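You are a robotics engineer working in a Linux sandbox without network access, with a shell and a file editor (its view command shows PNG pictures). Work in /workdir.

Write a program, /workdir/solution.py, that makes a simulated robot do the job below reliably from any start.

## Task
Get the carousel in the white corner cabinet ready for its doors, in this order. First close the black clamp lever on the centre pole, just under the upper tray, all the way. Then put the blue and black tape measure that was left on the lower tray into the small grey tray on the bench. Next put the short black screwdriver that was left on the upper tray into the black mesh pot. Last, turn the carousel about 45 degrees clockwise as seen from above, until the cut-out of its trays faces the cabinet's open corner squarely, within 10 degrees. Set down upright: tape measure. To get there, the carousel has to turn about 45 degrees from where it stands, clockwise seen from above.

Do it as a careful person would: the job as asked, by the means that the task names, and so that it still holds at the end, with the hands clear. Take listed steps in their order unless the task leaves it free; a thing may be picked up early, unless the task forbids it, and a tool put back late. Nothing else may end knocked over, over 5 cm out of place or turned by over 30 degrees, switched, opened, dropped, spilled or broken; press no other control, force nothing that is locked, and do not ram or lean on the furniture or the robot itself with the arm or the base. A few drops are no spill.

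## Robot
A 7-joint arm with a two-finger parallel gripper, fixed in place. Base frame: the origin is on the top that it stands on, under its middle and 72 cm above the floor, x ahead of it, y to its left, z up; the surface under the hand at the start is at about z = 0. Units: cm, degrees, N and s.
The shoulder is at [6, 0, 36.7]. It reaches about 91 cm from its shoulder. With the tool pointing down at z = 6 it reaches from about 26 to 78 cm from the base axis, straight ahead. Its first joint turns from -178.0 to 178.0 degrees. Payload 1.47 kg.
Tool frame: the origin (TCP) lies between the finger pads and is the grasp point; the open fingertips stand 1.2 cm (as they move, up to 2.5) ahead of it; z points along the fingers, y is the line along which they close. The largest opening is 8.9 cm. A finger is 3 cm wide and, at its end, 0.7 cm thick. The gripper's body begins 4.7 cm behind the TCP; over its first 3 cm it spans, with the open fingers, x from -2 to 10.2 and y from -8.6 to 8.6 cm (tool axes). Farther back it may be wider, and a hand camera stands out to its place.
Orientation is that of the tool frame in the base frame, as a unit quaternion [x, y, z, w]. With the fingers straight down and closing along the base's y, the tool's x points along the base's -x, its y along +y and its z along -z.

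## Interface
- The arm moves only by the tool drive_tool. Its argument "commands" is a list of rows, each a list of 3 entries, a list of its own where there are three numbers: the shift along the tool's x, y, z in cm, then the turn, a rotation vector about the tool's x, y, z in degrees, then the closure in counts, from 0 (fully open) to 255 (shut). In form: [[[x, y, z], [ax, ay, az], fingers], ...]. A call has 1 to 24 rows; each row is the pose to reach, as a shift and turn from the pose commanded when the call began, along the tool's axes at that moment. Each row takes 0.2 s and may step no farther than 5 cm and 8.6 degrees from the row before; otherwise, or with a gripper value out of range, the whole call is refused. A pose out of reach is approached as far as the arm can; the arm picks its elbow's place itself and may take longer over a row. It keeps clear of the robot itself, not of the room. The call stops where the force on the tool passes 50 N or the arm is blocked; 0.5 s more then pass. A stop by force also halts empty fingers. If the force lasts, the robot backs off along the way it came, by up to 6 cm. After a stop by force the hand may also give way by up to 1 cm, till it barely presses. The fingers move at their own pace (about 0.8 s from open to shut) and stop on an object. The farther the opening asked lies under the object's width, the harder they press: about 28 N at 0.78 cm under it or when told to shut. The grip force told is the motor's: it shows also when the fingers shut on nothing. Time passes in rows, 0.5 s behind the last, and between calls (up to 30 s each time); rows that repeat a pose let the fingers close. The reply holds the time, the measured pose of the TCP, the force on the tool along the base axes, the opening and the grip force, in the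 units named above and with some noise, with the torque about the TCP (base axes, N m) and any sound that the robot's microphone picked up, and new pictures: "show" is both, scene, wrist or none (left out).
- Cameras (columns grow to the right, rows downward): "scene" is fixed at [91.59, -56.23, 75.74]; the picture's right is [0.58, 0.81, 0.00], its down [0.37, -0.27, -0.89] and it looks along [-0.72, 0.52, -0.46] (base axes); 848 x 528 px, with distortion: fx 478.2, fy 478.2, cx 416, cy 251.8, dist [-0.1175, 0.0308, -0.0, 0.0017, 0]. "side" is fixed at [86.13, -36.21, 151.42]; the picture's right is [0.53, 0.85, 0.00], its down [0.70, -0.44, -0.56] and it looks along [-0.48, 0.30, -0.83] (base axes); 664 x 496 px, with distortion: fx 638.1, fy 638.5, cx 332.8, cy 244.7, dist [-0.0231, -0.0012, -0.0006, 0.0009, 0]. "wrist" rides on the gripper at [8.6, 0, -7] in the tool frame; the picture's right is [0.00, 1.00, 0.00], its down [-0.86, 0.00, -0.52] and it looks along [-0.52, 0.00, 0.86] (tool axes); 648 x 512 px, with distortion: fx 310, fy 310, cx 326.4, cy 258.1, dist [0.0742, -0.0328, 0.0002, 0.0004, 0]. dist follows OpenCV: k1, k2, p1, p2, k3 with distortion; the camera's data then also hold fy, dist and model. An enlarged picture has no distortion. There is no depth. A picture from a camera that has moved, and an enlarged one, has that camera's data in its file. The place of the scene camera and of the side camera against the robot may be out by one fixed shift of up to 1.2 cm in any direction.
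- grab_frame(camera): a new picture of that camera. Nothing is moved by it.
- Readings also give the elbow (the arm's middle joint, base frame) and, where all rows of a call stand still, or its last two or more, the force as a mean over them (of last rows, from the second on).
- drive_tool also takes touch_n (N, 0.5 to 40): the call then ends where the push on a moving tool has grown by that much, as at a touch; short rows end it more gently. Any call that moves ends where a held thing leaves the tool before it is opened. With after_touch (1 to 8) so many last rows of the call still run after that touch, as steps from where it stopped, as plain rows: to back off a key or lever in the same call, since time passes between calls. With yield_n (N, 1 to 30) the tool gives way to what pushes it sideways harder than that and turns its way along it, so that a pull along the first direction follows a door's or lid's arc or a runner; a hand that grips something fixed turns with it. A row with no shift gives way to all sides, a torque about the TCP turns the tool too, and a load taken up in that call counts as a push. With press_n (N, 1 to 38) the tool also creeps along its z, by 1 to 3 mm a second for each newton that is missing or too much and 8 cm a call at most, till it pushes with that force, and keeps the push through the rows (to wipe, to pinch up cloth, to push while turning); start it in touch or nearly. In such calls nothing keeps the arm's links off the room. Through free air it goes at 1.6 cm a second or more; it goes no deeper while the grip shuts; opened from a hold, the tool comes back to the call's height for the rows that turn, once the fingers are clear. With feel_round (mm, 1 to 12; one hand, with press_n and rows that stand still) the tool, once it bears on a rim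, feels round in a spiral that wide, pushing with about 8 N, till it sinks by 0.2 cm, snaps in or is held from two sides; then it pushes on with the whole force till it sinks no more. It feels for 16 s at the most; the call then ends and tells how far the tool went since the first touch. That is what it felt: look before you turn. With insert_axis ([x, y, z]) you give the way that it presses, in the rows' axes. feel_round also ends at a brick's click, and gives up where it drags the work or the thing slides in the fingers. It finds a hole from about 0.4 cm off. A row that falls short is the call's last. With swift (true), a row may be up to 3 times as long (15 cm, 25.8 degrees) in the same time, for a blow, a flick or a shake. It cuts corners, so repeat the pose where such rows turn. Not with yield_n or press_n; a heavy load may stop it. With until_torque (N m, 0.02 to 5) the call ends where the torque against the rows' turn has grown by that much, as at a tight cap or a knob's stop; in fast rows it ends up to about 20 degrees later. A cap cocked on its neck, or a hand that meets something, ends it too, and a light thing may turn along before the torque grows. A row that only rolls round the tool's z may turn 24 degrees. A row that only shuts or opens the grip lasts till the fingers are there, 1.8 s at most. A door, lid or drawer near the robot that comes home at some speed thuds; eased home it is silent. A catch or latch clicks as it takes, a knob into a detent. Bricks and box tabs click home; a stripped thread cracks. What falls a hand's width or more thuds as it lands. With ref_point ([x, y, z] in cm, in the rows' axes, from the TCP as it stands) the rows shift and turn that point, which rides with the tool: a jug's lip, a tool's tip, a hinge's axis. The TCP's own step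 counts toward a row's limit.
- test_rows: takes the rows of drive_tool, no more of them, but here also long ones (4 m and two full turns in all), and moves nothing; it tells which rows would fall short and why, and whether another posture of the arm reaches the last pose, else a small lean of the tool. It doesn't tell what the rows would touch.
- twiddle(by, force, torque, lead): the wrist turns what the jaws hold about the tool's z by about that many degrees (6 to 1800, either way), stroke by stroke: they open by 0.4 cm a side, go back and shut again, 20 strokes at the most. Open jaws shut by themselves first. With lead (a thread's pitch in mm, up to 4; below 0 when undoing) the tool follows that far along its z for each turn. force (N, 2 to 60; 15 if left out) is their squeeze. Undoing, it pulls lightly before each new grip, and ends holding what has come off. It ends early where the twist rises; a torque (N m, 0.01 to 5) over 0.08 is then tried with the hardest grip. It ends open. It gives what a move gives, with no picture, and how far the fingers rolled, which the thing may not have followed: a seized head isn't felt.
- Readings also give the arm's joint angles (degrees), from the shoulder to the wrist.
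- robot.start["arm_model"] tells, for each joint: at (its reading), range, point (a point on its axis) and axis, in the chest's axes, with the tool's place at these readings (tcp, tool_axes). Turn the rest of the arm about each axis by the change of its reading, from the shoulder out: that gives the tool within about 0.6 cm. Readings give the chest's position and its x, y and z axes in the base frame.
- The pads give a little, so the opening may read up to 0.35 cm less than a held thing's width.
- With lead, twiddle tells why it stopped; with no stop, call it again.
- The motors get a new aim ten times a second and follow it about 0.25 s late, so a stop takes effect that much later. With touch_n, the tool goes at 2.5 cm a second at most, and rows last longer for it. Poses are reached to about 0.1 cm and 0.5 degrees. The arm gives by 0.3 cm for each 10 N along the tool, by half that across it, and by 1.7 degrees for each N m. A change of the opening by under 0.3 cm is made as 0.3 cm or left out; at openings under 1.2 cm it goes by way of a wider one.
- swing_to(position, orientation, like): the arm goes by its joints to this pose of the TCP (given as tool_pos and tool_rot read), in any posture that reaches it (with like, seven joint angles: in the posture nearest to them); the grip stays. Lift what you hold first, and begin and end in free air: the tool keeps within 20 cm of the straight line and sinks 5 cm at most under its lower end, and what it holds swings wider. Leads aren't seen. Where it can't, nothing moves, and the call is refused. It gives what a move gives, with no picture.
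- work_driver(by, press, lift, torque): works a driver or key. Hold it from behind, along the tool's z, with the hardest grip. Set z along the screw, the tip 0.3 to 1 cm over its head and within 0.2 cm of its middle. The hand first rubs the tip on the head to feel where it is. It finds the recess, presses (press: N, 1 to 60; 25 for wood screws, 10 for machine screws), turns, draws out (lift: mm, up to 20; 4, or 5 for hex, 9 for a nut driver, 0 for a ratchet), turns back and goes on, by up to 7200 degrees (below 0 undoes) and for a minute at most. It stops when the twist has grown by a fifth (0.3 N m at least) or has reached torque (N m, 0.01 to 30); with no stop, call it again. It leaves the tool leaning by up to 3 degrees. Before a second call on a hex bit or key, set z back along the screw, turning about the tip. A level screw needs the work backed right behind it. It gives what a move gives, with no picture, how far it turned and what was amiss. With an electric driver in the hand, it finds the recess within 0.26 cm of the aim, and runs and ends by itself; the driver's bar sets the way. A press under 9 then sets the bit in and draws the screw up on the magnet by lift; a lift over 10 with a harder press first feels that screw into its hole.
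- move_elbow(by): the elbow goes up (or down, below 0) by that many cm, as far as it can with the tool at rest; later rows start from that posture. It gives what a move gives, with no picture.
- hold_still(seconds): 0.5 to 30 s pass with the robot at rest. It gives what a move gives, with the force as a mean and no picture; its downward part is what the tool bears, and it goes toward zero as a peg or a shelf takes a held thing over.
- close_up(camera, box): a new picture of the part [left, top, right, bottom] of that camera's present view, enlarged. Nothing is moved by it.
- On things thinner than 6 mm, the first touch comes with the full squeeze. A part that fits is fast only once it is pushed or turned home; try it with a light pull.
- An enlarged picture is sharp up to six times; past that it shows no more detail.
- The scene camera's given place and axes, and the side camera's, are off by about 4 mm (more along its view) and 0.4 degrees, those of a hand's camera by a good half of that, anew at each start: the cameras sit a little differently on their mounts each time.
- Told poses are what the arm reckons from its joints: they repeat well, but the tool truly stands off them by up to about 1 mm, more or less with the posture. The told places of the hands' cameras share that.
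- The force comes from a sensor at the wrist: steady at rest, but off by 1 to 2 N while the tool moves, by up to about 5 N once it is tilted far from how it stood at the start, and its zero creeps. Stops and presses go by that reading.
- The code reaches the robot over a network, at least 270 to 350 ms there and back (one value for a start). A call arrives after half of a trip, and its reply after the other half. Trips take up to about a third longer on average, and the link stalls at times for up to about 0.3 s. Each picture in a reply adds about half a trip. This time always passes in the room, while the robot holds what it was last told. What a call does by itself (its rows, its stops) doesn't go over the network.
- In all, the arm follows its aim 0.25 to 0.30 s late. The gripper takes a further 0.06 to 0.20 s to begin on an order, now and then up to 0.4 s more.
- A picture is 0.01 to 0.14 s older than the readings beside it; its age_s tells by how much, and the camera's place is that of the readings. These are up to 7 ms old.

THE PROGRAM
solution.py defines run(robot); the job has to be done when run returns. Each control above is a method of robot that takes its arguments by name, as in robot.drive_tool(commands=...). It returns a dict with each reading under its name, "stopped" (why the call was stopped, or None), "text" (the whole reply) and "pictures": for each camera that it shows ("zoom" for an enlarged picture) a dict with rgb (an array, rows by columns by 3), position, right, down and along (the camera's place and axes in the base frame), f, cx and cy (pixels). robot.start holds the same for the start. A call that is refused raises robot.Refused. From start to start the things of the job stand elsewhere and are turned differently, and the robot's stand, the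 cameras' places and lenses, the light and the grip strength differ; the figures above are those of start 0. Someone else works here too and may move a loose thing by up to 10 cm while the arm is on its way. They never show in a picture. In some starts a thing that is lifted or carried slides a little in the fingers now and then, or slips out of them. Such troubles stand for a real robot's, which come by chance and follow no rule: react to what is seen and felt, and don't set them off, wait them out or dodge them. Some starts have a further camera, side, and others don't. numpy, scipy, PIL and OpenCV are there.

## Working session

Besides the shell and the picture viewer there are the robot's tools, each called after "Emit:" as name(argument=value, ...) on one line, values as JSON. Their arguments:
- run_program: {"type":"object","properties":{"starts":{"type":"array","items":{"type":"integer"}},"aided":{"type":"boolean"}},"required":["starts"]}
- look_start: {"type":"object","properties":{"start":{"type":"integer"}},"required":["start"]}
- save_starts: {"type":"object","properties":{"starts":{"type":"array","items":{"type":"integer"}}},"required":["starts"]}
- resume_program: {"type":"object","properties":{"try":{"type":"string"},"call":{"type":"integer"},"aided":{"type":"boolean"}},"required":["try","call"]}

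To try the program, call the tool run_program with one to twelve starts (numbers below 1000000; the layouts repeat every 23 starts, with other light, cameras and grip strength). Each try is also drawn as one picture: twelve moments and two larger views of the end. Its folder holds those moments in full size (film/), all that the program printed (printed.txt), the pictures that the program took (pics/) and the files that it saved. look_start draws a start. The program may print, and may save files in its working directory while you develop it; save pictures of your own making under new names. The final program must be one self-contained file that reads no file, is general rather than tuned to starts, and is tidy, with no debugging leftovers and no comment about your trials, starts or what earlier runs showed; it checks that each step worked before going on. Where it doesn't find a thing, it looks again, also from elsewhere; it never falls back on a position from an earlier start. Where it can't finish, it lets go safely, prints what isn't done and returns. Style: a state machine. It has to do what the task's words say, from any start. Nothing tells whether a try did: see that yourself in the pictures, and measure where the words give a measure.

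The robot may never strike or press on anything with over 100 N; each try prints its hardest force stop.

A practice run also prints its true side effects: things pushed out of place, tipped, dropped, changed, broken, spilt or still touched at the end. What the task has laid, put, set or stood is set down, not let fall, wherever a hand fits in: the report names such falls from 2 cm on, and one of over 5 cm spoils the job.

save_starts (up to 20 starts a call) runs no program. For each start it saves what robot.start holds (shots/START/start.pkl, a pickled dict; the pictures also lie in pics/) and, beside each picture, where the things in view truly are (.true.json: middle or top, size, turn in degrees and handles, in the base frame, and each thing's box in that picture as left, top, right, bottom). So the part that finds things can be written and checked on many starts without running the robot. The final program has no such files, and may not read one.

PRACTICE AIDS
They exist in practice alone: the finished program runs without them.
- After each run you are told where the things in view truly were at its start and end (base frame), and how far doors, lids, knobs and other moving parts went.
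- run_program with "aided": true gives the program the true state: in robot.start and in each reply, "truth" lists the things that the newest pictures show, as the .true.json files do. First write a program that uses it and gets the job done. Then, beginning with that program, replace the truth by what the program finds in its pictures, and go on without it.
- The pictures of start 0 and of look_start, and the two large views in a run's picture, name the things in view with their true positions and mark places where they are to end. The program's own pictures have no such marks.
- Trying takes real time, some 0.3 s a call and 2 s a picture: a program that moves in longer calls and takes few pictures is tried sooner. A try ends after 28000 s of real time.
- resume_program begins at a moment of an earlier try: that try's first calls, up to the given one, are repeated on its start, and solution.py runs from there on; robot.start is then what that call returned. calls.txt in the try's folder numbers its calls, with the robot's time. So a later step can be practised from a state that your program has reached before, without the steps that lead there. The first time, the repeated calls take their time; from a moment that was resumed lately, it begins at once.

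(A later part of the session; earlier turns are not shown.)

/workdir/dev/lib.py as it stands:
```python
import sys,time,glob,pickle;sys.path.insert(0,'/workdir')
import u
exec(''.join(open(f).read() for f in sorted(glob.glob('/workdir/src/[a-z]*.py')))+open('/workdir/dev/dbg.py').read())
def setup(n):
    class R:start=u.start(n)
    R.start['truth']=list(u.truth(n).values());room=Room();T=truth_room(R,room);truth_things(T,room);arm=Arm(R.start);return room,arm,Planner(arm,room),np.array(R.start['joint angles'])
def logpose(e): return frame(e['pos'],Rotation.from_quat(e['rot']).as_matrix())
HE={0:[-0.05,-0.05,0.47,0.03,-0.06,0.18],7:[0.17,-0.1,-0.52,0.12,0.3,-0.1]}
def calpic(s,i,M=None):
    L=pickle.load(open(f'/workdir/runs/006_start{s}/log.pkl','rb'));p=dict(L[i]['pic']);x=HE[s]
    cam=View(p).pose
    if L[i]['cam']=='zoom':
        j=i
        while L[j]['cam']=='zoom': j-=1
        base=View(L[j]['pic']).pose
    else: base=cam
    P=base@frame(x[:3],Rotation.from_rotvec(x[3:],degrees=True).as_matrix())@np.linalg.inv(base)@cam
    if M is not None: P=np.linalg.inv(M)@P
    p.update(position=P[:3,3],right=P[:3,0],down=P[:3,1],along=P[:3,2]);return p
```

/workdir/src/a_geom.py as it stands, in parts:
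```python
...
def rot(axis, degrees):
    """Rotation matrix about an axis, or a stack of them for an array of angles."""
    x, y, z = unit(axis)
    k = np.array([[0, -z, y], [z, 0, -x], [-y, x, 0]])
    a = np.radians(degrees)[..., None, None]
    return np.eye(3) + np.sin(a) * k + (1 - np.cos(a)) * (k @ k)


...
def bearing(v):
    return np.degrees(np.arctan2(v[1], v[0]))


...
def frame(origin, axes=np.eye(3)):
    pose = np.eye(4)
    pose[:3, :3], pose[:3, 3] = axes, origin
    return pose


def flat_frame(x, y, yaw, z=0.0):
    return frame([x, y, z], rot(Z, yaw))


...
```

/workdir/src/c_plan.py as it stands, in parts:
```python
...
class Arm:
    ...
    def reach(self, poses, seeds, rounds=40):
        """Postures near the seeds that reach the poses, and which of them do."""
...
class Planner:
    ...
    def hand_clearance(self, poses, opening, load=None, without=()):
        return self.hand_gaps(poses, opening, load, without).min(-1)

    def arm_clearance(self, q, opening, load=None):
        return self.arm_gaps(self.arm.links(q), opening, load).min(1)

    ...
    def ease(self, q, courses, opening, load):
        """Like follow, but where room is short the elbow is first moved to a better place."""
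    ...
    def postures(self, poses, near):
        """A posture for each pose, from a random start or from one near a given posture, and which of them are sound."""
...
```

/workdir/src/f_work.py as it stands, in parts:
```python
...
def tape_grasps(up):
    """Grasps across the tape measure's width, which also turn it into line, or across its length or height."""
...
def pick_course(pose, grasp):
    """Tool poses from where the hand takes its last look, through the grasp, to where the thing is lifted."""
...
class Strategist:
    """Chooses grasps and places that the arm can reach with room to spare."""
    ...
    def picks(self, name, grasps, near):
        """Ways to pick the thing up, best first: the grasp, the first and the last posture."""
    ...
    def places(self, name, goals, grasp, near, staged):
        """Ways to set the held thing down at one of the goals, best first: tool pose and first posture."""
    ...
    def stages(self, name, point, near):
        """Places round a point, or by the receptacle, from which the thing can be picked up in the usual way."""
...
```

```bash
cd /workdir; cat /tmp/v27.txt | cut -c1-400; awk '/tape: pick/{f=1} f' runs/021_start39/full.txt | cut -c1-150 | head -42; echo; grep -n "setback\|: pick\|: recover\|spot\|grasp w" runs/021_start45/full.txt | cut -c1-140 | tail -22; grep -B8 "did not close" runs/021_start43/full.txt | cut -c1-140
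```

```text
z 30 scores []
  err []
  notfirst []
z 10 scores [0.5  0.61 0.65 0.66 0.66 0.85 0.85 0.86 0.87 0.87 0.89 0.89 0.89 0.89 0.94 0.95 0.95]
  err [0.08 0.12 0.15 0.16 0.17 0.19 0.21 0.28 0.29 0.32 0.34 0.35 0.41 0.54 0.55 0.55 1.21]
  notfirst [('020_start12', 11), ('020_start12', 14), ('020_start12', 16), ('020_start3', 20)]
z 0 scores [0.55 0.61 0.65 0.69 0.72]
  err [0.37 0.46 0.46 0.48 0.82]
  notfirst []
false [(((0.49), 76, [32.0, 109.0, 11.0]), '020_start3', 20), (((0.47), 36, [19.0, 11.0, 4.0]), '020_start4', 0), (((0.47), 30, [19.0, 11.0, 4.0]), '020_start3', 0), (((0.46), 44, [-10.0, 19.0, 14.0]), '020_start12', 14), (((0.45), 92, [93.0, -50.0, 3.0]), '020_start14', 0), (((0.45), 47, [19.0, 11.0, 4.0]), '020_start12', 0), (((0.44), 38, [22.0, -6.0, 4.0]), '020_start14', 7), (((0.44), 21, [20.
tape: pick
    study True
    cab [28.38 62.46] yaw -89.93 turn 43.85 mount [-0.   -0.05  0.1  -0.18 -0.02  0.01] true [28.3, 62.2] 44.6
    spot tape [15.9 45.7 12.8] 111 score 0.61 err [0.02 0.44 0.05] yaw -3.5 tilt 1
    grasp w 3.2 twist 0 flat True lean 60 cam 1.0 staged False 3.0s
  #53 drive 92.3 1 [38.96, 18.06, 25.38] F [0.5, 1.0, -0.4] w 6.21 0.1  
  #54 swing 97.0 [-46, 42, 74, 137, 20, 71, 62] dev 2.8 [22.45, 27.77, 24.43] 6.21 [0.3, 0.9, -0.3]  
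  #55 swing 98.4 [-47, 44, 76, 139, 19, 68, 48] dev 1.1 [21.12, 28.85, 24.41] 6.21 [0.5, 0.7, -0.3]  
  #56 swing 100.1 [-46, 51, 76, 145, 13, 53, 15] dev 0.5 [19.57, 30.65, 20.86] 6.21 [0.8, 0.6, -0.3]  
  #57 swing 102.6 [-38, 63, 72, 157, 0, 5, -60] dev 3.8 [20.1, 38.09, 16.09] 6.21 [0.4, 1.0, -0.9]  
  #58 swing 104.4 [-33, 68, 66, 163, -3, -15, -94] dev 2.3 [18.78, 38.61, 14.99] 6.21 [0.2, 0.7, -1.2]  
    spot tape [16.  45.4 12.8] 116 score 0.87 err [0.1  0.08 0.05] yaw 0.7 tilt 1
  #60 drive 109.0 8 [16.23, 44.64, 13.75] F [0.8, 0.4, -0.5] w 6.21 0.0  
  #61 drive 110.5 1 [16.2, 44.63, 13.76] F [0.2, 1.1, 0.1] w 3.2 28.1  
  #62 drive 112.6 6 [16.31, 44.64, 17.01] F [0.8, 0.6, -3.4] w 3.2 28.2  
tape: place
  #63 swing 117.8 [-23, 64, 66, 150, -19, -32, -93] dev 3.0 [30.59, 45.39, 21.84] 0.0 [0.4, 0.8, -1.1] the held thing left the tool; the commanded pos
  setback: the held thing left the fingers
tape: recover
tape: pick
  #64 swing 121.1 [-29, 62, 49, 137, -61, -42, -49] dev 1.0 [44.49, 37.51, 23.39] 0.0 [0.8, 1.2, -1.0]  
  #65 swing 122.8 [-33, 55, 39, 132, -93, -50, -19] dev 0.7 [42.92, 29.74, 24.02] 0.0 [0.2, 1.1, -0.8]  
  #66 swing 124.8 [-39, 44, 29, 128, -140, -64, 22] dev 2.5 [31.45, 15.89, 22.54] 0.0 [0.5, 1.3, -0.1]  
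  #67 drive 126.9 1 [31.45, 15.91, 22.53] F [0.4, 0.9, -0.4] w 8.88 0.0  
    study True
    cab [28.38 62.46] yaw -89.93 turn 44.35 mount [-0.   -0.05  0.1  -0.18 -0.02  0.01] true [28.3, 62.2] 44.7
    spot tape [25.9 48.1 11.2] 106 score 0.84 err [ 0.29 -0.3   0.2 ] yaw 0.3 tilt 90
    grasp w 6.7 twist 0 flat True lean 52 cam 1.0 staged True 6.3s
  #70 drive 139.2 1 [31.45, 15.91, 22.53] F [0.3, 0.8, -0.3] w 8.88 0.0  
  #71 swing 141.2 [-22, 54, 42, 130, -130, -38, 26] dev 3.2 [24.81, 33.64, 18.44] 8.88 [0.9, 0.7, -0.8]  
  #72 swing 142.8 [-17, 58, 49, 128, -119, -14, 28] dev 4.7 [27.82, 41.43, 13.95] 8.88 [0.8, 0.7, -0.5]  
    spot tape [25.8 48.5 11.2] 110 score 0.80 err [0.15 0.08 0.2 ] yaw 3.5 tilt 90
  #74 drive 147.3 8 [26.0, 47.69, 12.35] F [0.5, 1.0, -1.0] w 8.88 0.0  
  #75 drive 149.5 1 [26.01, 47.71, 12.37] F [0.7, 0.9, -0.4] w 6.72 27.9  
  #76 drive 151.6 6 [25.99, 47.82, 15.66] F [0.4, 1.1, -3.4] w 6.72 27.7  
tape: place
  #77 swing 158.6 [-24, 55, 50, 135, -107, -22, 10] dev 3.2 [28.87, 39.42, 18.34] 0.0 [0.9, 0.7, -0.9] the held thing left the tool; the commanded pos
  setback: the held thing left the fingers
tape: recover
tape: pick
  #78 swing 160.8 [-38, 43, 29, 128, -139, -64, 22] dev 3.6 [31.46, 15.85, 22.53] 0.0 [1.0, 0.9, -0.8]  
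  #79 drive 162.7 1 [31.44, 15.89, 22.5] F [0.9, 1.2, -0.8] w 8.88 0.0  

58:tape: pick
61:    spot tape [ 5.9 42.6 12.8] 11 score 0.93 err [ 0.08 -0.21  0.05] yaw -0.1 tilt 1
62:    grasp w 3.2 twist 0 flat True lean 52 cam 1.0 staged False 3.5s
70:    spot tape [ 5.9 42.7 12.8] 11 score 0.82 err [ 0.08 -0.07  0.05] yaw -0.1 tilt 1
88:  setback: the held thing left the fingers
89:tape: recover
95:    spot tape [ 34.4 -34.3   3.4] -72 score 0.93 err [ 0.15 -0.12  0.05] yaw -0.8 tilt 1
96:tape: pick
101:    spot tape [ 34.3 -34.4   3.4] -72 score 0.62 err [ 0.14 -0.23  0.05] yaw -0.9 tilt 1
102:    grasp w 3.2 twist 0 flat False lean 8 cam -1.0 staged False 1.4s
105:    spot tape [ 34.3 -34.4   3.4] -72 score 0.83 err [ 0.14 -0.2   0.05] yaw -0.9 tilt 1
113:    spot bin [ 23.7 -39.9   0. ] 129 score 0.88 err [ 0.12 -0.08  0.  ] yaw 0.3 tilt None
126:    spot tape [ 25.5 -38.4   3.4] -47 score 0.67 err [-0.14 -0.34 -0.35] yaw 3.7 tilt 1
127:driver: pick
134:    spot driver [16.5 47.9 42.2] -54 score 0.85 err [ 0.06 -0.01  0.  ] yaw -0.7 tilt 0
135:    grasp w 3.5 twist 0 flat False lean 45 cam 1.0 staged True 2.4s
138:    spot driver [16.4 47.9 42.2] -54 score 0.87 err [-0.   -0.01  0.  ] yaw -0.7 tilt 0
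154:driver: pick
165:    spot driver [12.5 39.7 42.2] 99 score 0.81 err [ 0.12 -0.11  0.  ] yaw -1.7 tilt 0
166:    grasp w 3.5 twist 0 flat False lean 32 cam 1.0 staged False 1.1s
171:    spot driver [12.5 39.9 42.2] 99 score 0.79 err [0.06 0.09 0.  ] yaw -1.7 tilt 0
182:    spot pot [ 24.1 -17.1   0. ] 0 score 0.77 err [ 0.1  -0.06  0.  ] yaw 0.0 tilt 0
    grasp w 3.5 twist 0 flat False lean 40 cam 1.0 staged False 3.8s
  #93 drive 165.9 1 [24.98, 29.93, 61.88] F [0.4, 0.0, -0.2] w 6.47 0.1  
  #94 swing 168.3 [-47, 33, 135, 125, -6, 44, -26] dev 2.7 [10.51, 48.57, 50.35] 6.47 [0.4, 0.1, 0.0]  
    spot driver [ 6.6 57.  42.2] 115 score 0.78 err [-0.04  0.04  0.  ] yaw -1.1 tilt 0
  #96 drive 173.2 9 [8.37, 53.37, 44.28] F [0.6, 0.1, -0.2] w 6.47 0.0  
  #97 drive 174.9 1 [8.34, 53.38, 44.25] F [0.5, 0.1, -0.3] w 0.0 15.6  
  #98 drive 176.6 1 [8.34, 53.38, 44.24] F [0.6, 0.0, -0.6] w 6.51 0.0  
  #99 drive 178.9 7 [10.48, 48.65, 50.37] F [0.4, -0.1, -0.2] w 6.51 0.1  
  setback: the fingers did not close on the driver as expected
```

View /workdir/runs/021_start45/film.png

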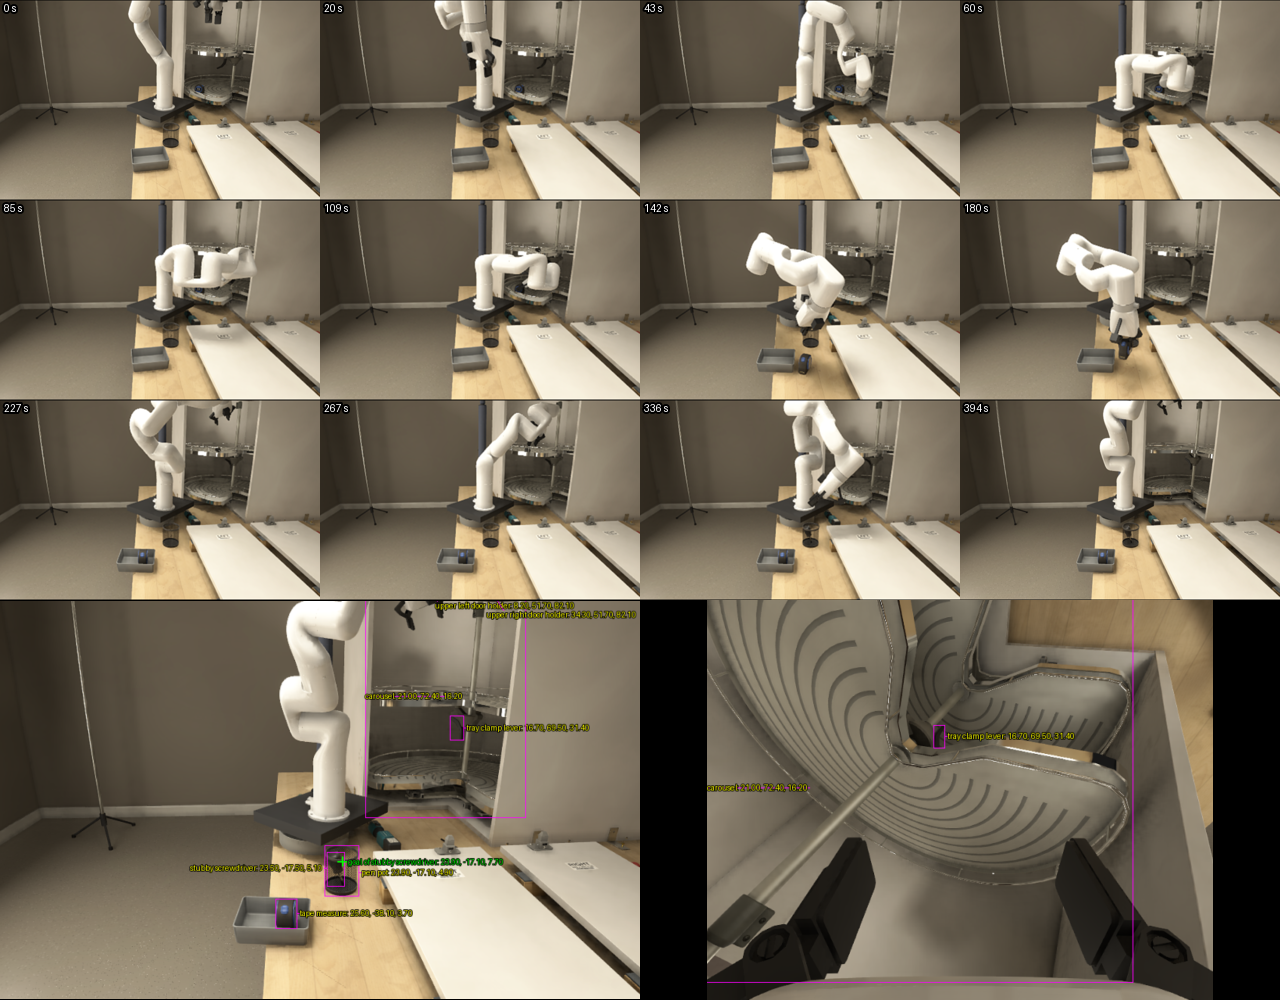

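```bash
cd /workdir; sed -n 72,90p runs/021_start45/full.txt | cut -c1-130; grep -A3 "#79 " runs/021_start39/full.txt | cut -c1-130; grep "spot tape" runs/021_start39/full.txt | tail -3;  cat > /tmp/a.py <<'E'
import sys;sys.path.insert(0,'/workdir/dev')
from lib import *
np.set_printoptions(precision=1,suppress=True,linewidth=200)
room,arm,pl,q0=setup(39%23);room.lever_opening=0;S=Strategist(pl)
for a in (90,-90):
    P=flat_frame(28.1,39.5,118,11.2)@frame(0*Z,rot(X,a));room.things['tape']=P
    G=list(tape_grasps(P[2,:3]));C=np.array([pick_course(P,g) for g in G])
    h=pl.hand_clearance(C[:,:4],8.89);print(a,len(G),'hand ok',(h.min(1)>.15).sum(),'at grasp',(h[:,3]>.15).sum())
    w=S.picks('tape',G,q0);print(len(w),[(g.width,round(np.degrees(np.arccos(-(P@g.tool)[2,2])))) for g,_,_ in w])
    st=S.stages('tape',P[:3,3],q0);print(len(st))
    for g,f,l in w[:3]: print(len(S.places('tape',st,g,l,True)))
E
OMP_NUM_THREADS=1 python /tmp/a.py
```

```text
  #58 drive 110.8 1 [6.51, 42.84, 13.98] F [-1.2, 0.4, -1.0] w 3.2 21.0  
  #59 drive 112.7 5 [6.62, 42.9, 17.07] F [-1.2, 0.6, -4.0] w 3.2 20.8  
tape: place
  #60 swing 119.0 [-13, 79, 73, 121, -9, 76, -54] dev 1.2 [10.12, 36.12, 21.32] 3.2 [-2.1, 0.5, -5.3]  
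  #61 swing 120.3 [-17, 77, 72, 123, -5, 80, -46] dev 1.0 [10.85, 33.26, 22.05] 3.2 [-1.3, 0.5, -4.9]  
  #62 swing 121.8 [-23, 75, 69, 125, -3, 88, -39] dev 1.2 [12.09, 27.68, 22.36] 3.2 [-2.0, 0.9, -5.6]  
  #63 swing 123.0 [-25, 74, 67, 126, -4, 91, -37] dev 1.4 [12.76, 25.67, 22.05] 3.2 [-1.9, 0.8, -5.7]  
  #64 swing 124.4 [-30, 74, 65, 125, -8, 93, -37] dev 1.7 [15.58, 22.7, 19.56] 3.2 [-1.9, 1.1, -5.3]  
  #65 swing 125.8 [-33, 74, 65, 121, -14, 94, -39] dev 1.9 [20.06, 21.65, 17.14] 3.2 [-1.7, 0.7, -5.4]  
  #66 swing 127.5 [-42, 77, 81, 106, -42, 94, -59] dev 3.1 [40.84, 19.07, 15.61] 3.2 [-1.1, 0.5, -3.4]  
  #67 swing 128.8 [-44, 77, 82, 104, -45, 94, -61] dev 2.9 [43.38, 17.79, 15.97] 3.2 [-0.9, -0.1, -3.4]  
  #68 swing 130.9 [-49, 77, 85, 99, -51, 96, -71] dev 1.3 [49.9, 11.32, 16.97] 3.2 [-0.8, -0.2, -2.7]  
  #69 swing 132.4 [-52, 77, 85, 97, -53, 97, -74] dev 3.0 [51.38, 8.51, 17.22] 3.2 [-0.7, 0.2, -3.2]  
  #70 swing 134.4 [-54, 77, 85, 96, -53, 99, -78] dev 3.4 [51.58, 5.4, 17.06] 3.2 [-0.6, 0.1, -3.0]  
  #71 swing 137.2 [-74, 77, 78, 89, -49, 115, -122] dev 1.1 [43.92, -16.49, 16.01] 3.2 [-1.0, 0.4, -3.7]  
  #72 swing 139.1 [-92, 75, 70, 80, -52, 122, -155] dev 3.8 [31.79, -32.76, 14.24] 0.0 [-3.2, -1.6, -1.1] the held thing left the 
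  setback: the held thing left the fingers
tape: recover
tape: check_placed
  #79 drive 162.7 1 [31.44, 15.89, 22.5] F [0.9, 1.2, -0.8] w 8.88 0.0  
    study True
    cab [28.38 62.46] yaw -89.93 turn 43.85 mount [-0.   -0.05  0.1  -0.18 -0.02  0.01] true [28.3, 62.2] 44.8
    spot tape [28.3 39.4 11.2] 117 score 0.88 err [ 0.21 -0.15  0.2 ] yaw -0.7 tilt 90
    spot tape [28.3 39.4 11.2] 117 score 0.88 err [ 0.21 -0.15  0.2 ] yaw -0.7 tilt 90
    spot tape [28.3 39.4 11.2] 117 score 0.88 err [ 0.21 -0.15  0.2 ] yaw -0.7 tilt 90
    spot tape [28.3 39.4 11.2] 118 score 0.88 err [ 0.21 -0.12  0.2 ] yaw -0.1 tilt 90
90 336 hand ok 116 at grasp 188
0 []
850
-90 336 hand ok 116 at grasp 188
0 []
856
```

```bash
cd /workdir; cat > /tmp/a.py <<'E'
import sys;sys.path.insert(0,'/workdir/dev')
from lib import *
np.set_printoptions(precision=1,suppress=True,linewidth=200)
room,arm,pl,q0=setup(39%23);room.lever_opening=0;S=Strategist(pl)
P=flat_frame(28.1,39.5,118,11.2)@frame(0*Z,rot(X,90));room.things['tape']=P
G=list(tape_grasps(P[2,:3]));C=np.array([pick_course(P,g) for g in G])
h=pl.hand_clearance(C[:,:4],8.89).min(1);rows={}
for i in range(len(G)):
    T=C[i,3];al=np.linalg.inv(room.cabinet)[:3,:3]@T[:3,2];key=(round(bearing(-al)),round(np.degrees(np.arccos(-T[2,2]))),int(np.sign(T[2,0])))
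    if key[1]<35: continue
    r=rows.setdefault(key,[-9,-99,-99,None]);r[0]=max(r[0],h[i])
    if h[i]<0.15 or G[i].merit<0.5 and 0: continue
    q,good=pl.postures(np.repeat(C[i,:1],40,0),q0)
    if not good.any(): continue
    f,l,rm=pl.ease(q[good],np.repeat(C[i:i+1],good.sum(),0),8.89,None)
    if rm.max()>r[1]: r[1]=rm.max();r[3]=f[rm.argmax()];qq=arm.reach(C[i,3],r[3])[0];r[2]=pl.arm_clearance(qq,8.89)[0]
for k in sorted(rows): print(k,'hand %.1f arm %.1f at grasp %.1f'%tuple(rows[k][:3]),rows[k][3])
E
OMP_NUM_THREADS=1 python /tmp/a.py | grep -v "arm -99"
```

```text
(-152, 38, -1) hand 0.7 arm -6.4 at grasp -4.7 [ 77.3  39.7  -0.4  95.2 -24.   76.4 -28.7]
(-152, 38, 1) hand 0.7 arm -6.4 at grasp -4.7 [ 75.7  39.7   1.7  95.1 -25.2  76.9 152.1]
(-152, 45, 1) hand 0.7 arm -6.3 at grasp -6.2 [ 73.1  47.4   8.8  84.9 -31.4  88.4 155.8]
(-152, 52, 1) hand 0.7 arm -6.2 at grasp -5.6 [ 78.7  54.2   4.6  74.5 -31.1  97.9 154. ]
(-152, 60, 1) hand 0.7 arm -6.2 at grasp -6.2 [ 81.3  60.1   4.3  63.2 -33.8 109.9 151.8]
(-62, 38, -1) hand 0.6 arm -6.0 at grasp -6.0 [ 56.5  27.3  37.2 147.2  77.4 -49.2 157.7]
(-62, 38, 1) hand 0.6 arm -5.7 at grasp -5.6 [ 78.5  22.4  15.4 148.1  78.8 -39.8 -18.5]
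(-62, 45, 1) hand 0.6 arm -4.8 at grasp -1.8 [ -17.4   97.7   79.   160.9 -145.8  110.7  106.3]
(-62, 52, 1) hand 0.6 arm -5.4 at grasp -0.9 [ -14.8   98.6   73.7  163.8 -157.3  117.1  107.4]
(-62, 60, 1) hand 0.4 arm -5.9 at grasp -5.2 [ 102.5   12.8  -13.3  155.4 -111.6   52.2  168.3]
(28, 38, 1) hand 0.7 arm -2.8 at grasp 1.4 [-42.5  39.1  79.9 147.2  -2.9  20.8 -82.2]
(28, 45, 1) hand 0.6 arm -0.4 at grasp 2.6 [-46.6  46.   78.9 147.6   0.3  21.4 -90.5]
(118, 38, -1) hand 0.7 arm -1.5 at grasp -1.3 [ 10.2  69.1  69.4  76.8 -35.1 100.1  50.9]
(118, 38, 1) hand 0.7 arm -1.6 at grasp -1.1 [   9.7   69.7   71.6   76.3  -36.1  101.7 -128. ]
(118, 45, -1) hand 0.3 arm -2.0 at grasp -2.0 [ 21.2  67.1  54.3  62.7 -21.8 106.7  42.2]
```

```bash
cd /workdir; ls; wc -l src/*.py; ls dev; ls runs | tail -30
```

```text
__pycache__
dev
m.png
m0.png
m1.png
m2.png
m3.png
m7.png
m_003_start4.png
m_003_start5.png
m_side.png
m_wrist.png
pics
runs
shots
solution.py
src
start0
summ.py
  122 src/a_geom.py
  127 src/b_shapes.py
  395 src/c_plan.py
  421 src/d_vision.py
  134 src/e_motion.py
  203 src/f_work.py
  220 src/g_eyes.py
  229 src/h_job.py
 1851 total
aid.py
aid0.py
dbg.py
e1.py
e2.py
e3.py
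e4.py
e5.py
e6.py
e7.py
ed.py
fake.py
g1.py
g10.py
g11.py
g12.py
g2.py
g3.py
g4.py
g5.py
g6.py
g7.py
g8.py
g9.py
kin.py
lay.py
lib.py
log.pkl
m1.py
m2.py
m3.py
mk.sh
mk0.sh
mounts.pkl
moves.pkl
plot.py
probe.py
run.py
s1.py
s2.py
s3.py
s4.py
s5.py
s6.py
src_016
src_017
sw.pkl
t1.py
u.py
v1.py
v10.py
v11.py
v12.py
v13.py
v14.py
v15.py
v16.py
v17.py
v18.py
v19.py
v2.py
v20.py
v21.py
v22.py
v23.py
v24.py
v25.py
v26.py
v27.py
v28.py
v29.py
v3.py
v4.py
v5.py
v6.py
v7.py
v8.py
v9.py
014_start4
015_start0
016_start1
016_start10
016_start12
016_start2
016_start3
016_start5
017_start12
017_start13
017_start14
017_start2
017_start3
017_start4
017_start6
017_start8
018_start4
019_start4
020_start12
020_start14
020_start3
020_start4
021_start32
021_start34
021_start39
021_start40
021_start42
021_start43
021_start44
021_start45
```

```bash
cd /workdir; cat src/a_geom.py src/b_shapes.py src/e_motion.py
```

```text
"""Get the corner cabinet's carousel ready for its doors.

A state machine closes the clamp lever, moves the tape measure to the grey tray and the
screwdriver to the mesh pot, and turns the carousel square. The program knows the shapes of
the things and of the arm; where they are it finds in its pictures. Units: cm, degrees, N.
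"""
import itertools
from collections import Counter, namedtuple

import cv2
import numpy as np
from scipy.optimize import least_squares, minimize
from scipy.spatial.transform import Rotation

X, Y, Z = np.eye(3)


# ---------------------------------------------------------------- geometry

def unit(v):
    v = np.asarray(v, float)
    return v / np.linalg.norm(v, axis=-1, keepdims=True)


def rot(axis, degrees):
    """Rotation matrix about an axis, or a stack of them for an array of angles."""
    x, y, z = unit(axis)
    k = np.array([[0, -z, y], [z, 0, -x], [-y, x, 0]])
    a = np.radians(degrees)[..., None, None]
    return np.eye(3) + np.sin(a) * k + (1 - np.cos(a)) * (k @ k)


def heading(degrees):
    a = np.radians(degrees)
    return np.stack([np.cos(a), np.sin(a), np.zeros_like(a)], -1)


def bearing(v):
    return np.degrees(np.arctan2(v[1], v[0]))


def wrap(degrees, period=360):
    return (degrees + period / 2) % period - period / 2


def frame(origin, axes=np.eye(3)):
    pose = np.eye(4)
    pose[:3, :3], pose[:3, 3] = axes, origin
    return pose


def flat_frame(x, y, yaw, z=0.0):
    return frame([x, y, z], rot(Z, yaw))


def tool_frame(tcp, along, closing):
    """Tool pose whose fingers point along one direction and close along another."""
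    z = unit(along)
    y = unit(closing - z * (closing @ z))
    return frame(tcp, np.column_stack([np.cross(y, z), y, z]))


def shifted(pose, by):
    return frame(pose[:3, 3] + by, pose[:3, :3])


def backed_off(pose, by):
    return shifted(pose, -by * pose[:3, 2])


def to_base(pose, points):
    return np.asarray(points, float) @ pose[:3, :3].T + pose[:3, 3]


def to_local(pose, points):
    return (np.asarray(points, float) - pose[:3, 3]) @ pose[:3, :3]


def offset(a, b):
    """Shift and rotation vector that lead from pose a to pose b, in a's axes."""
    step = np.linalg.inv(a) @ b
    return step[:3, 3], Rotation.from_matrix(step[:3, :3]).as_rotvec(degrees=True)


def alike(a, b):
    shift, spin = offset(a, b)
    return np.linalg.norm(shift) < 1.5 and np.linalg.norm(spin) < 12


def between(a, b, step=1.5, turn=5.0):
    """Poses along the straight way from a to b, without a."""
    shift, spin = offset(a, b)
    n = int(np.ceil(max(np.linalg.norm(shift) / step, np.linalg.norm(spin) / turn, 1)))
    return [a @ frame(shift * t, Rotation.from_rotvec(spin * t, degrees=True).as_matrix())
            for t in np.arange(1, n + 1) / n]


def arc(radius, first, last, count, z=0.0):
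    return radius * heading(np.linspace(first, last, count)) + z * Z


def beyond(*excess):
    """Signed distance to a solid from the amounts by which each of its sides is passed."""
    outside = np.sqrt(sum(np.maximum(e, 0) ** 2 for e in excess))
    return outside + np.minimum(np.maximum.reduce(excess), 0)


def box_distance(p, low, high):
    return beyond(*[np.maximum(low[i] - p[..., i], p[..., i] - high[i]) for i in range(3)])


def post_distance(p, x, y, radius, low, high):
    return beyond(np.hypot(p[..., 0] - x, p[..., 1] - y) - radius,
                  np.maximum(low - p[..., 2], p[..., 2] - high))


def rod_distance(p, a, b, radius):
    a, b = np.asarray(a, float), np.asarray(b, float)
    t = np.clip((p - a) @ (b - a) / ((b - a) @ (b - a)), 0, 1)
    return np.linalg.norm(p - a - t[..., None] * (b - a), axis=-1) - radius


# ---------------------------------------------------------------- shapes
# Cabinet frame: origin on the bench under the pole, x out through the open corner.
# Carousel frame: the same origin, x through the middle of the trays' cut-out.

LOWER_TRAY, UPPER_TRAY = 9.4, 40.9
TRAY_DEPTH, TRAY_LIP = 2.3, 1.2
RAIL_RADIUS, RAIL_HEIGHT, RAIL_EDGE = 40.25, 4.3, 7.8
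RIB_RADII, RIB_END = np.arange(9.0, 37.1, 3.5), 49.7
POLE_RADIUS, TURN_TO_MAKE = 1.25, 45.0
PANEL_INNER, PANEL_OUTER, PANEL_FRONT, PANEL_BACK, PANEL_TOP = 42.1, 44.0, 9.5, -46.8, 85.5
LEVER_BEARING, LEVER_PIVOT, LEVER_TRAVEL = -93.0, np.array([7.4, 34.6]), 70.0
LEVER_SPINE = np.array([[7.6, 34.6], [8.1, 31.3], [10.3, 28.2], [13.9, 26.9]])
BIN_HALF, BIN_HEIGHT, BIN_FLOOR = np.array([5.2, 7.2]), 4.6, 0.3
POT_RADIUS, POT_HEIGHT, POT_FLOOR = 4.0, 9.8, 0.6
STAND_TOP = 10.0
STAND_LOW, STAND_HIGH, MAST = (-14, -13.2, 0), (14, 21.2, STAND_TOP), (-9.5, 16.5)

# Along the bench's edges, from the pole: its front edge, and room kept for the doors and tools.
BENCH_EDGE, DOOR_TOP, CLUTTER_TOP = 77.2, 5.8, 6.5
BENCH = (-50, -50, 0), (BENCH_EDGE, 150, 0)
LEVELS = UPPER_TRAY, STAND_TOP, LOWER_TRAY, DOOR_TOP, 0.0
DOOR_SIDES, DOOR_ENDS = ((-16.4, 14.3), (19.5, 49.8)), (55.8, 130.0)
BENCH_CLUTTER = [((-17, 55, 0), (50.5, 137, DOOR_TOP)), ((26, 55, 0), (34, 62, 11)), ((-1, 55, 0), (7, 62, 11)),
                 ((39, 21, 0), (47, 49, 5.5)), ((-60, 44, 0), (-17, 140, 10))]


def rail_outline():
    """The rail round a carousel tray, in the carousel frame."""
    edge = [(2.7, 2.7), (4.2, 2.3), (7.5, 2.6), (20, RAIL_EDGE), (35, RAIL_EDGE), (37.3, 7.1), (39.2, 5.2)]
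    half = np.column_stack([edge, np.zeros(len(edge))]) @ rot(Z, -45).T
    half = np.vstack([half, arc(RAIL_RADIUS, -41.7, -180, 56)])
    return np.vstack([half, half[-2:0:-1] * [1, -1, 1]])


def rail_distance_map(reach=60, cell=0.1):
    size = int(2 * reach / cell) + 1
    inside = np.zeros((size, size), np.uint8)
    cv2.fillPoly(inside, [np.round((rail_outline()[:, :2] + reach) / cell).astype(np.int32)], 1)
    table = cell * (cv2.distanceTransform(1 - inside, cv2.DIST_L2, 5)
                    - cv2.distanceTransform(inside, cv2.DIST_L2, 5))

    def look_up(p):
        i = np.clip((p[..., :2] + reach) / cell + 0.5, 0, size - 1).astype(int)
        return table[i[..., 1], i[..., 0]]
    return look_up


outside_rail = rail_distance_map()


def lever_points(points, opening):
    """Points (radius, height) of the open lever at another opening, in the carousel frame."""
    a = np.radians(LEVER_TRAVEL - opening)
    turn = np.array([[np.cos(a), np.sin(a)], [-np.sin(a), np.cos(a)]])
    r, z = np.moveaxis((np.asarray(points) - LEVER_PIVOT) @ turn.T + LEVER_PIVOT, -1, 0)
    return r[..., None] * heading(LEVER_BEARING) + z[..., None] * Z


def tape_distance(p):
    face = np.where(p[..., 2] > 0, np.hypot(p[..., 0], p[..., 2]) - 3.6,
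                    beyond(np.abs(p[..., 0]) - 3.6, -3.35 - p[..., 2]))
    return beyond(face, np.abs(p[..., 1]) - 1.75)


def driver_distance(p):
    return np.minimum(rod_distance(p, (-3.0, 0, 0), (-1.0, 0, 0), 1.8), rod_distance(p, (0, 0, 0), (4.4, 0, 0), 0.3))


def pot_distance(p):
    return beyond(np.abs(np.hypot(p[..., 0], p[..., 1]) - POT_RADIUS) - 0.2, p[..., 2] - POT_HEIGHT)


def bin_distance(p):
    flare = 0.1 * np.clip(BIN_HEIGHT - p[..., 2], 0, BIN_HEIGHT)
    wall = beyond(np.abs(p[..., 0]) - BIN_HALF[0] + flare, np.abs(p[..., 1]) - BIN_HALF[1] + flare)
    return beyond(np.abs(wall) - 0.15, p[..., 2] - BIN_HEIGHT)


SOLIDS = {"tape": tape_distance, "driver": driver_distance, "pot": pot_distance, "bin": bin_distance}
TAPE_HALF_HEIGHT, DRIVER_TIP, HANDLE_WIDTH = 3.35, 4.8, 3.5
# How the tape measure can rest, with the height of its middle: upright, on either side, on its back or its front.
TAPE_STANCES = [(np.eye(3), TAPE_HALF_HEIGHT), (rot(X, 90), 1.8), (rot(X, -90), 1.8), (rot(Y, -98), 3.55), (rot(Y, 90), 3.5)]
DRIVER_REST = frame(1.33 * Z, rot(Y, 6.6))
LOAD_BALLS = {
    "tape": np.array([(x, 0, z, 1.6) for x in (-2, 0, 2) for z in (-1.75, 0)] + [(-1, 0, 1.6, 1.6), (1.2, 0, 1.6, 1.7)]
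                     + [(x, y, -3.05, 0.3) for x in (-3.3, 3.3) for y in (-1.25, 1.25)]),
    "driver": np.array([(-3.0, 0, 0, 1.8), (-2, 0, 0, 1.7), (-0.7, 0, 0, 1.4), (1.6, 0, 0, 0.3), (3, 0, 0, 0.3),
                        (4.5, 0, 0, 0.3)])}


# Balls that cover the arm's links, with all joints at zero: link, x, y, z, radius.
LINK_BALLS = np.array([
    (0, 6, 0, 14, 5.0), (0, 6, 0, 19, 4.8), (0, 6, 0, 24, 4.8), (0, 6, 0, 29, 4.9),
    (0, 6, -1, 36, 5.1), (0, 6, 3, 36.7, 5.0),
    (1, 6, 7.3, 36.7, 5.4), (1, 6, 7.3, 42, 5.3), (1, 6, 7.3, 47, 5.2), (1, 6, 0, 47, 4.9),
    (1, 6, 0, 52, 4.6), (1, 6, 0, 56, 4.5),
    (2, 6.8, 0, 60, 4.5), (2, 9, 1, 63.5, 4.5), (2, 11.25, 1.5, 66, 4.8), (2, 11.25, -3, 66, 4.4),
    (3, 11.25, -7.3, 66, 4.7), (3, 7.4, -7.2, 70, 4.2), (3, 3.5, -6.6, 74, 4.6), (3, 3.5, -3, 74, 4.3),
    (3, 3.5, 0.3, 74, 4.6), (3, 3.5, 0, 79, 4.4), (3, 3.5, 0, 83, 4.4),
    (4, 3.5, -0.5, 86.5, 4.4), (4, 3.5, -4.5, 90.5, 3.9), (4, 3.5, -6.6, 95, 3.7),
    (4, 3.5, -6.2, 100.25, 4.4), (4, 3.5, -2.5, 100.25, 4.1),
    (5, 3.5, 0.3, 100.25, 4.3), (5, -0.4, 0, 100.6, 4.1), (5, -4.2, 0, 100.3, 4.4), (5, -3.6, 0, 104.5, 4.2)])

# Balls that cover the gripper's body and what is mounted on it, in the tool frame.
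BODY_BALLS = np.array(
    [(0, 0, -16.5, 4.0), (0, -4.4, -16.5, 1.4), (-4.2, 0, -8.8, 1.9), (-4.2, 0, -10.8, 1.9),
     (9.3, 0, -8.2, 2.4), (6.2, 0, -10.6, 1.3)]
    + [(0, y, -13, 3.8) for y in (-1.2, 1.2)] + [(0, y, -9.7, 3.2) for y in (-2.1, 2.1)]
    + [(x, y, -6.3, 1.9) for x in (-0.9, 0.9) for y in (-3.5, -1.2, 1.2, 3.5)])
FULL_OPENING = 8.89


def finger_reach(opening):
    """How far the fingertips stand ahead of the TCP."""
    return np.interp(opening, [0, 3.7, 6.0, 7.5, FULL_OPENING], [2.5, 2.4, 2.1, 1.7, 1.2])


def finger_balls(opening):
    half, tip = opening / 2, finger_reach(opening)
    knee = [np.interp(opening, [0, 3.7, FULL_OPENING], v) for v in ([4.3, 6.0, 7.8], [-4.4, -5.0, -6.8])]
    balls = [(x, half + 0.33, tip - back, 0.4) for x in (-1.25, 1.25) for back in (0.35, 1.5, 2.6, 3.7)]
    balls += [(0, half + 0.33, tip - 0.35, 0.4), (0, half + 0.6, tip - 1.4, 0.8), (0, half + 0.6, tip - 2.9, 0.8)]
    balls += [(x, half + 0.9, tip - 4.6, 0.9) for x in (-0.7, 0.7)]
    balls += [(0, half + 2.4, tip - 6.0, 1.2), (0, *knee, 1.2)]
    return np.vstack([balls, np.array(balls) * [1, -1, 1, 1]])


# ---------------------------------------------------------------- moving

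class Setback(Exception):
    """A step did not work out; the state machine decides what follows."""


class Slipped(Setback):
    """The held thing has left the fingers."""


class Hand:
    """Moves the robot and keeps its latest readings."""

    def __init__(self, robot, planner):
        self.robot, self.planner, self.arm = robot, planner, planner.arm
        self.counts, self.load = 0, None
        self.note(robot.start)
        self.camera = np.linalg.inv(self.pose) @ View(robot.start["pictures"]["wrist"]).pose

    def note(self, reply):
        self.reply = reply
        self.q = np.array(reply["joint angles"], float)
        self.pose = frame(reply["tool_pos"], Rotation.from_quat(reply["tool_rot"]).as_matrix())
        self.opening = reply["grip_width"]
        if self.load is not None and self.opening < 0.1:
            self.load = None
            raise Slipped("the held thing left the fingers")
        return reply["stopped"]

    def command(self, control, **arguments):
        """Give the robot an order that moves it. Returns why it was stopped, or None."""
        try:
            return self.note(getattr(self.robot, control)(**arguments))
        except self.robot.Refused as refusal:
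            raise Setback(f"{control} was refused: {refusal}") from refusal

    def balls(self, with_load):
        """Balls round the fingers, and round what they hold, in the base frame."""
        balls = np.vstack([finger_balls(self.opening)] + ([self.load] if with_load and self.load is not None else []))
        return np.column_stack([to_base(self.pose, balls[:, :3]), balls[:, 3] + 0.35])

    def weigh(self):
        self.command("hold_still", seconds=0.6)
        return -self.reply["contact_force"][2]

    def set_opening(self, opening):
        self.counts = int(np.clip(round(255 * (1 - opening / FULL_OPENING)), 0, 255))
        self.command("drive_tool", commands=[[[0, 0, 0], [0, 0, 0], self.counts]])

    def drive(self, poses, step=1.5, **options):
        """Drive the tool straight from pose to pose. Returns why it was stopped, or None."""
        rows = [p for a, b in zip([self.pose, *poses], poses) for p in between(a, b, step, 4 * step)]
        for i in range(0, len(rows), 23):
            commands = [[*(v.tolist() for v in offset(self.pose, p)), self.counts] for p in rows[i:i + 23]]
            stopped = self.command("drive_tool", commands=commands + commands[-1:], **options)
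            if stopped:
                return stopped
        return None

    def short_of(self, pose):
        return np.linalg.norm(self.pose[:3, 3] - pose[:3, 3])

    def swing(self, way):
        """Go along joint waypoints. Returns False if the arm strayed from them."""
        for a, b in zip(way, way[1:]):
            for q in self.legs(a, b):
                pose = self.arm.pose(q)[0]
                stopped = self.command("swing_to", position=pose[:3, 3].tolist(), like=q.tolist(),
                                       orientation=Rotation.from_matrix(pose[:3, :3]).as_quat().tolist())
                if stopped:
                    self.weigh()
                    raise Setback(f"a swing was stopped: {stopped}")
                if self.planner.apart(self.q, q) > 3 or self.planner.effort(self.q, q) > 30:
                    return False
        return True

    def legs(self, a, b):
        """Split a joint move into legs that keep the tool near the straight line, and are safe with another elbow."""
        links = self.arm.links(np.linspace(a, b, 7))
        poses, rise = links[6] @ self.arm.tool, self.arm.elbow_rise(links)
        bow = np.linalg.norm(poses[:, :3, 3] - np.linspace(*poses[[0, -1], :3, 3], 7), axis=1).max()
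        if self.planner.effort(a, b) < 70 and bow < 4 and rise[0] - rise[-1] < max(3, rise[-1] - 4):
            kept = self.arm.reach(poses[-1], a)[0][0]
            others = np.linspace(a, self.arm.reach(poses[-1], [kept, 2 * b - kept])[0], 9)[2:].reshape(-1, 7)
            arm_room = self.planner.arm_clearance(others, self.opening, self.load).min()
            hand_room = self.planner.hand_clearance(self.arm.pose(others), self.opening, self.load).min()
            if self.planner.effort(kept, b) < 6 or min(arm_room + 0.7, hand_room) > 0:
                return [b]
        return self.legs(a, (a + b) / 2) + self.legs((a + b) / 2, b)

    def go(self, postures):
        """Move to one of the postures by a free path; returns its index."""
        for _ in range(4):
            way = PathSearch(self.planner, self.q, postures, self.opening, self.load).find(120)
            if way is None:
                break
            if self.swing(way):
                return int(np.argmin(self.planner.effort(np.array(postures), way[-1])))
        raise Setback("no free path was found")

    def aim_camera(self, eyes, target):
        """Point the wrist camera at the target from one of the places, the earlier the better.

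        If it can be, the target is set high in the picture, clear of the fingers. An empty hand opens there.
        """
        cameras = [tool_frame(eye, target - eye, np.cross(target - eye, X + 0.3 * Y + 0.1 * Z)) for eye in eyes]
        choices = grid(range(len(eyes)), range(0, 360, 30), (-16, 0) if self.load is None else (-16,))
        poses = np.array([cameras[i] @ frame(0 * Z, rot(Z, roll) @ rot(X, tilt)) @ np.linalg.inv(self.camera)
                          for i, roll, tilt in choices]).reshape(-1, 4, 4)
        opening = FULL_OPENING if self.load is None else self.opening
        room = self.planner.hand_clearance(poses, opening, self.load)
        good = np.nonzero(room > 1.5)[0]
        merits = np.minimum(room[good], 3) - choices[good] @ [0.15, 0, 0.1]
        ways = self.planner.ranked(poses[good, None], merits, self.q, opening, self.load)
        if not ways:
            raise Setback("no posture reaches the place to look from")
        self.go([first for _, first, _ in ways[:6]])
        if self.load is None and self.counts:
            self.set_opening(FULL_OPENING)

    def has_room(self, course, margin, without=()):
        """Whether the arm and the hand can drive a course that begins where they are."""
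        course = np.array(course)
        arm_room = self.planner.follow(self.q[None], course[None], self.opening, self.load)[2][0]
        return arm_room > -0.4 and self.planner.hand_clearance(course[1:], self.opening, self.load, without).min() > margin

    def drive_to_any(self, poses):
        """Drive straight to the first of the poses for which there is room."""
        for pose in poses:
            if self.has_room([self.pose, *between(self.pose, pose, 3, 10)], 1.0):
                self.drive([pose], step=2)
                return
```

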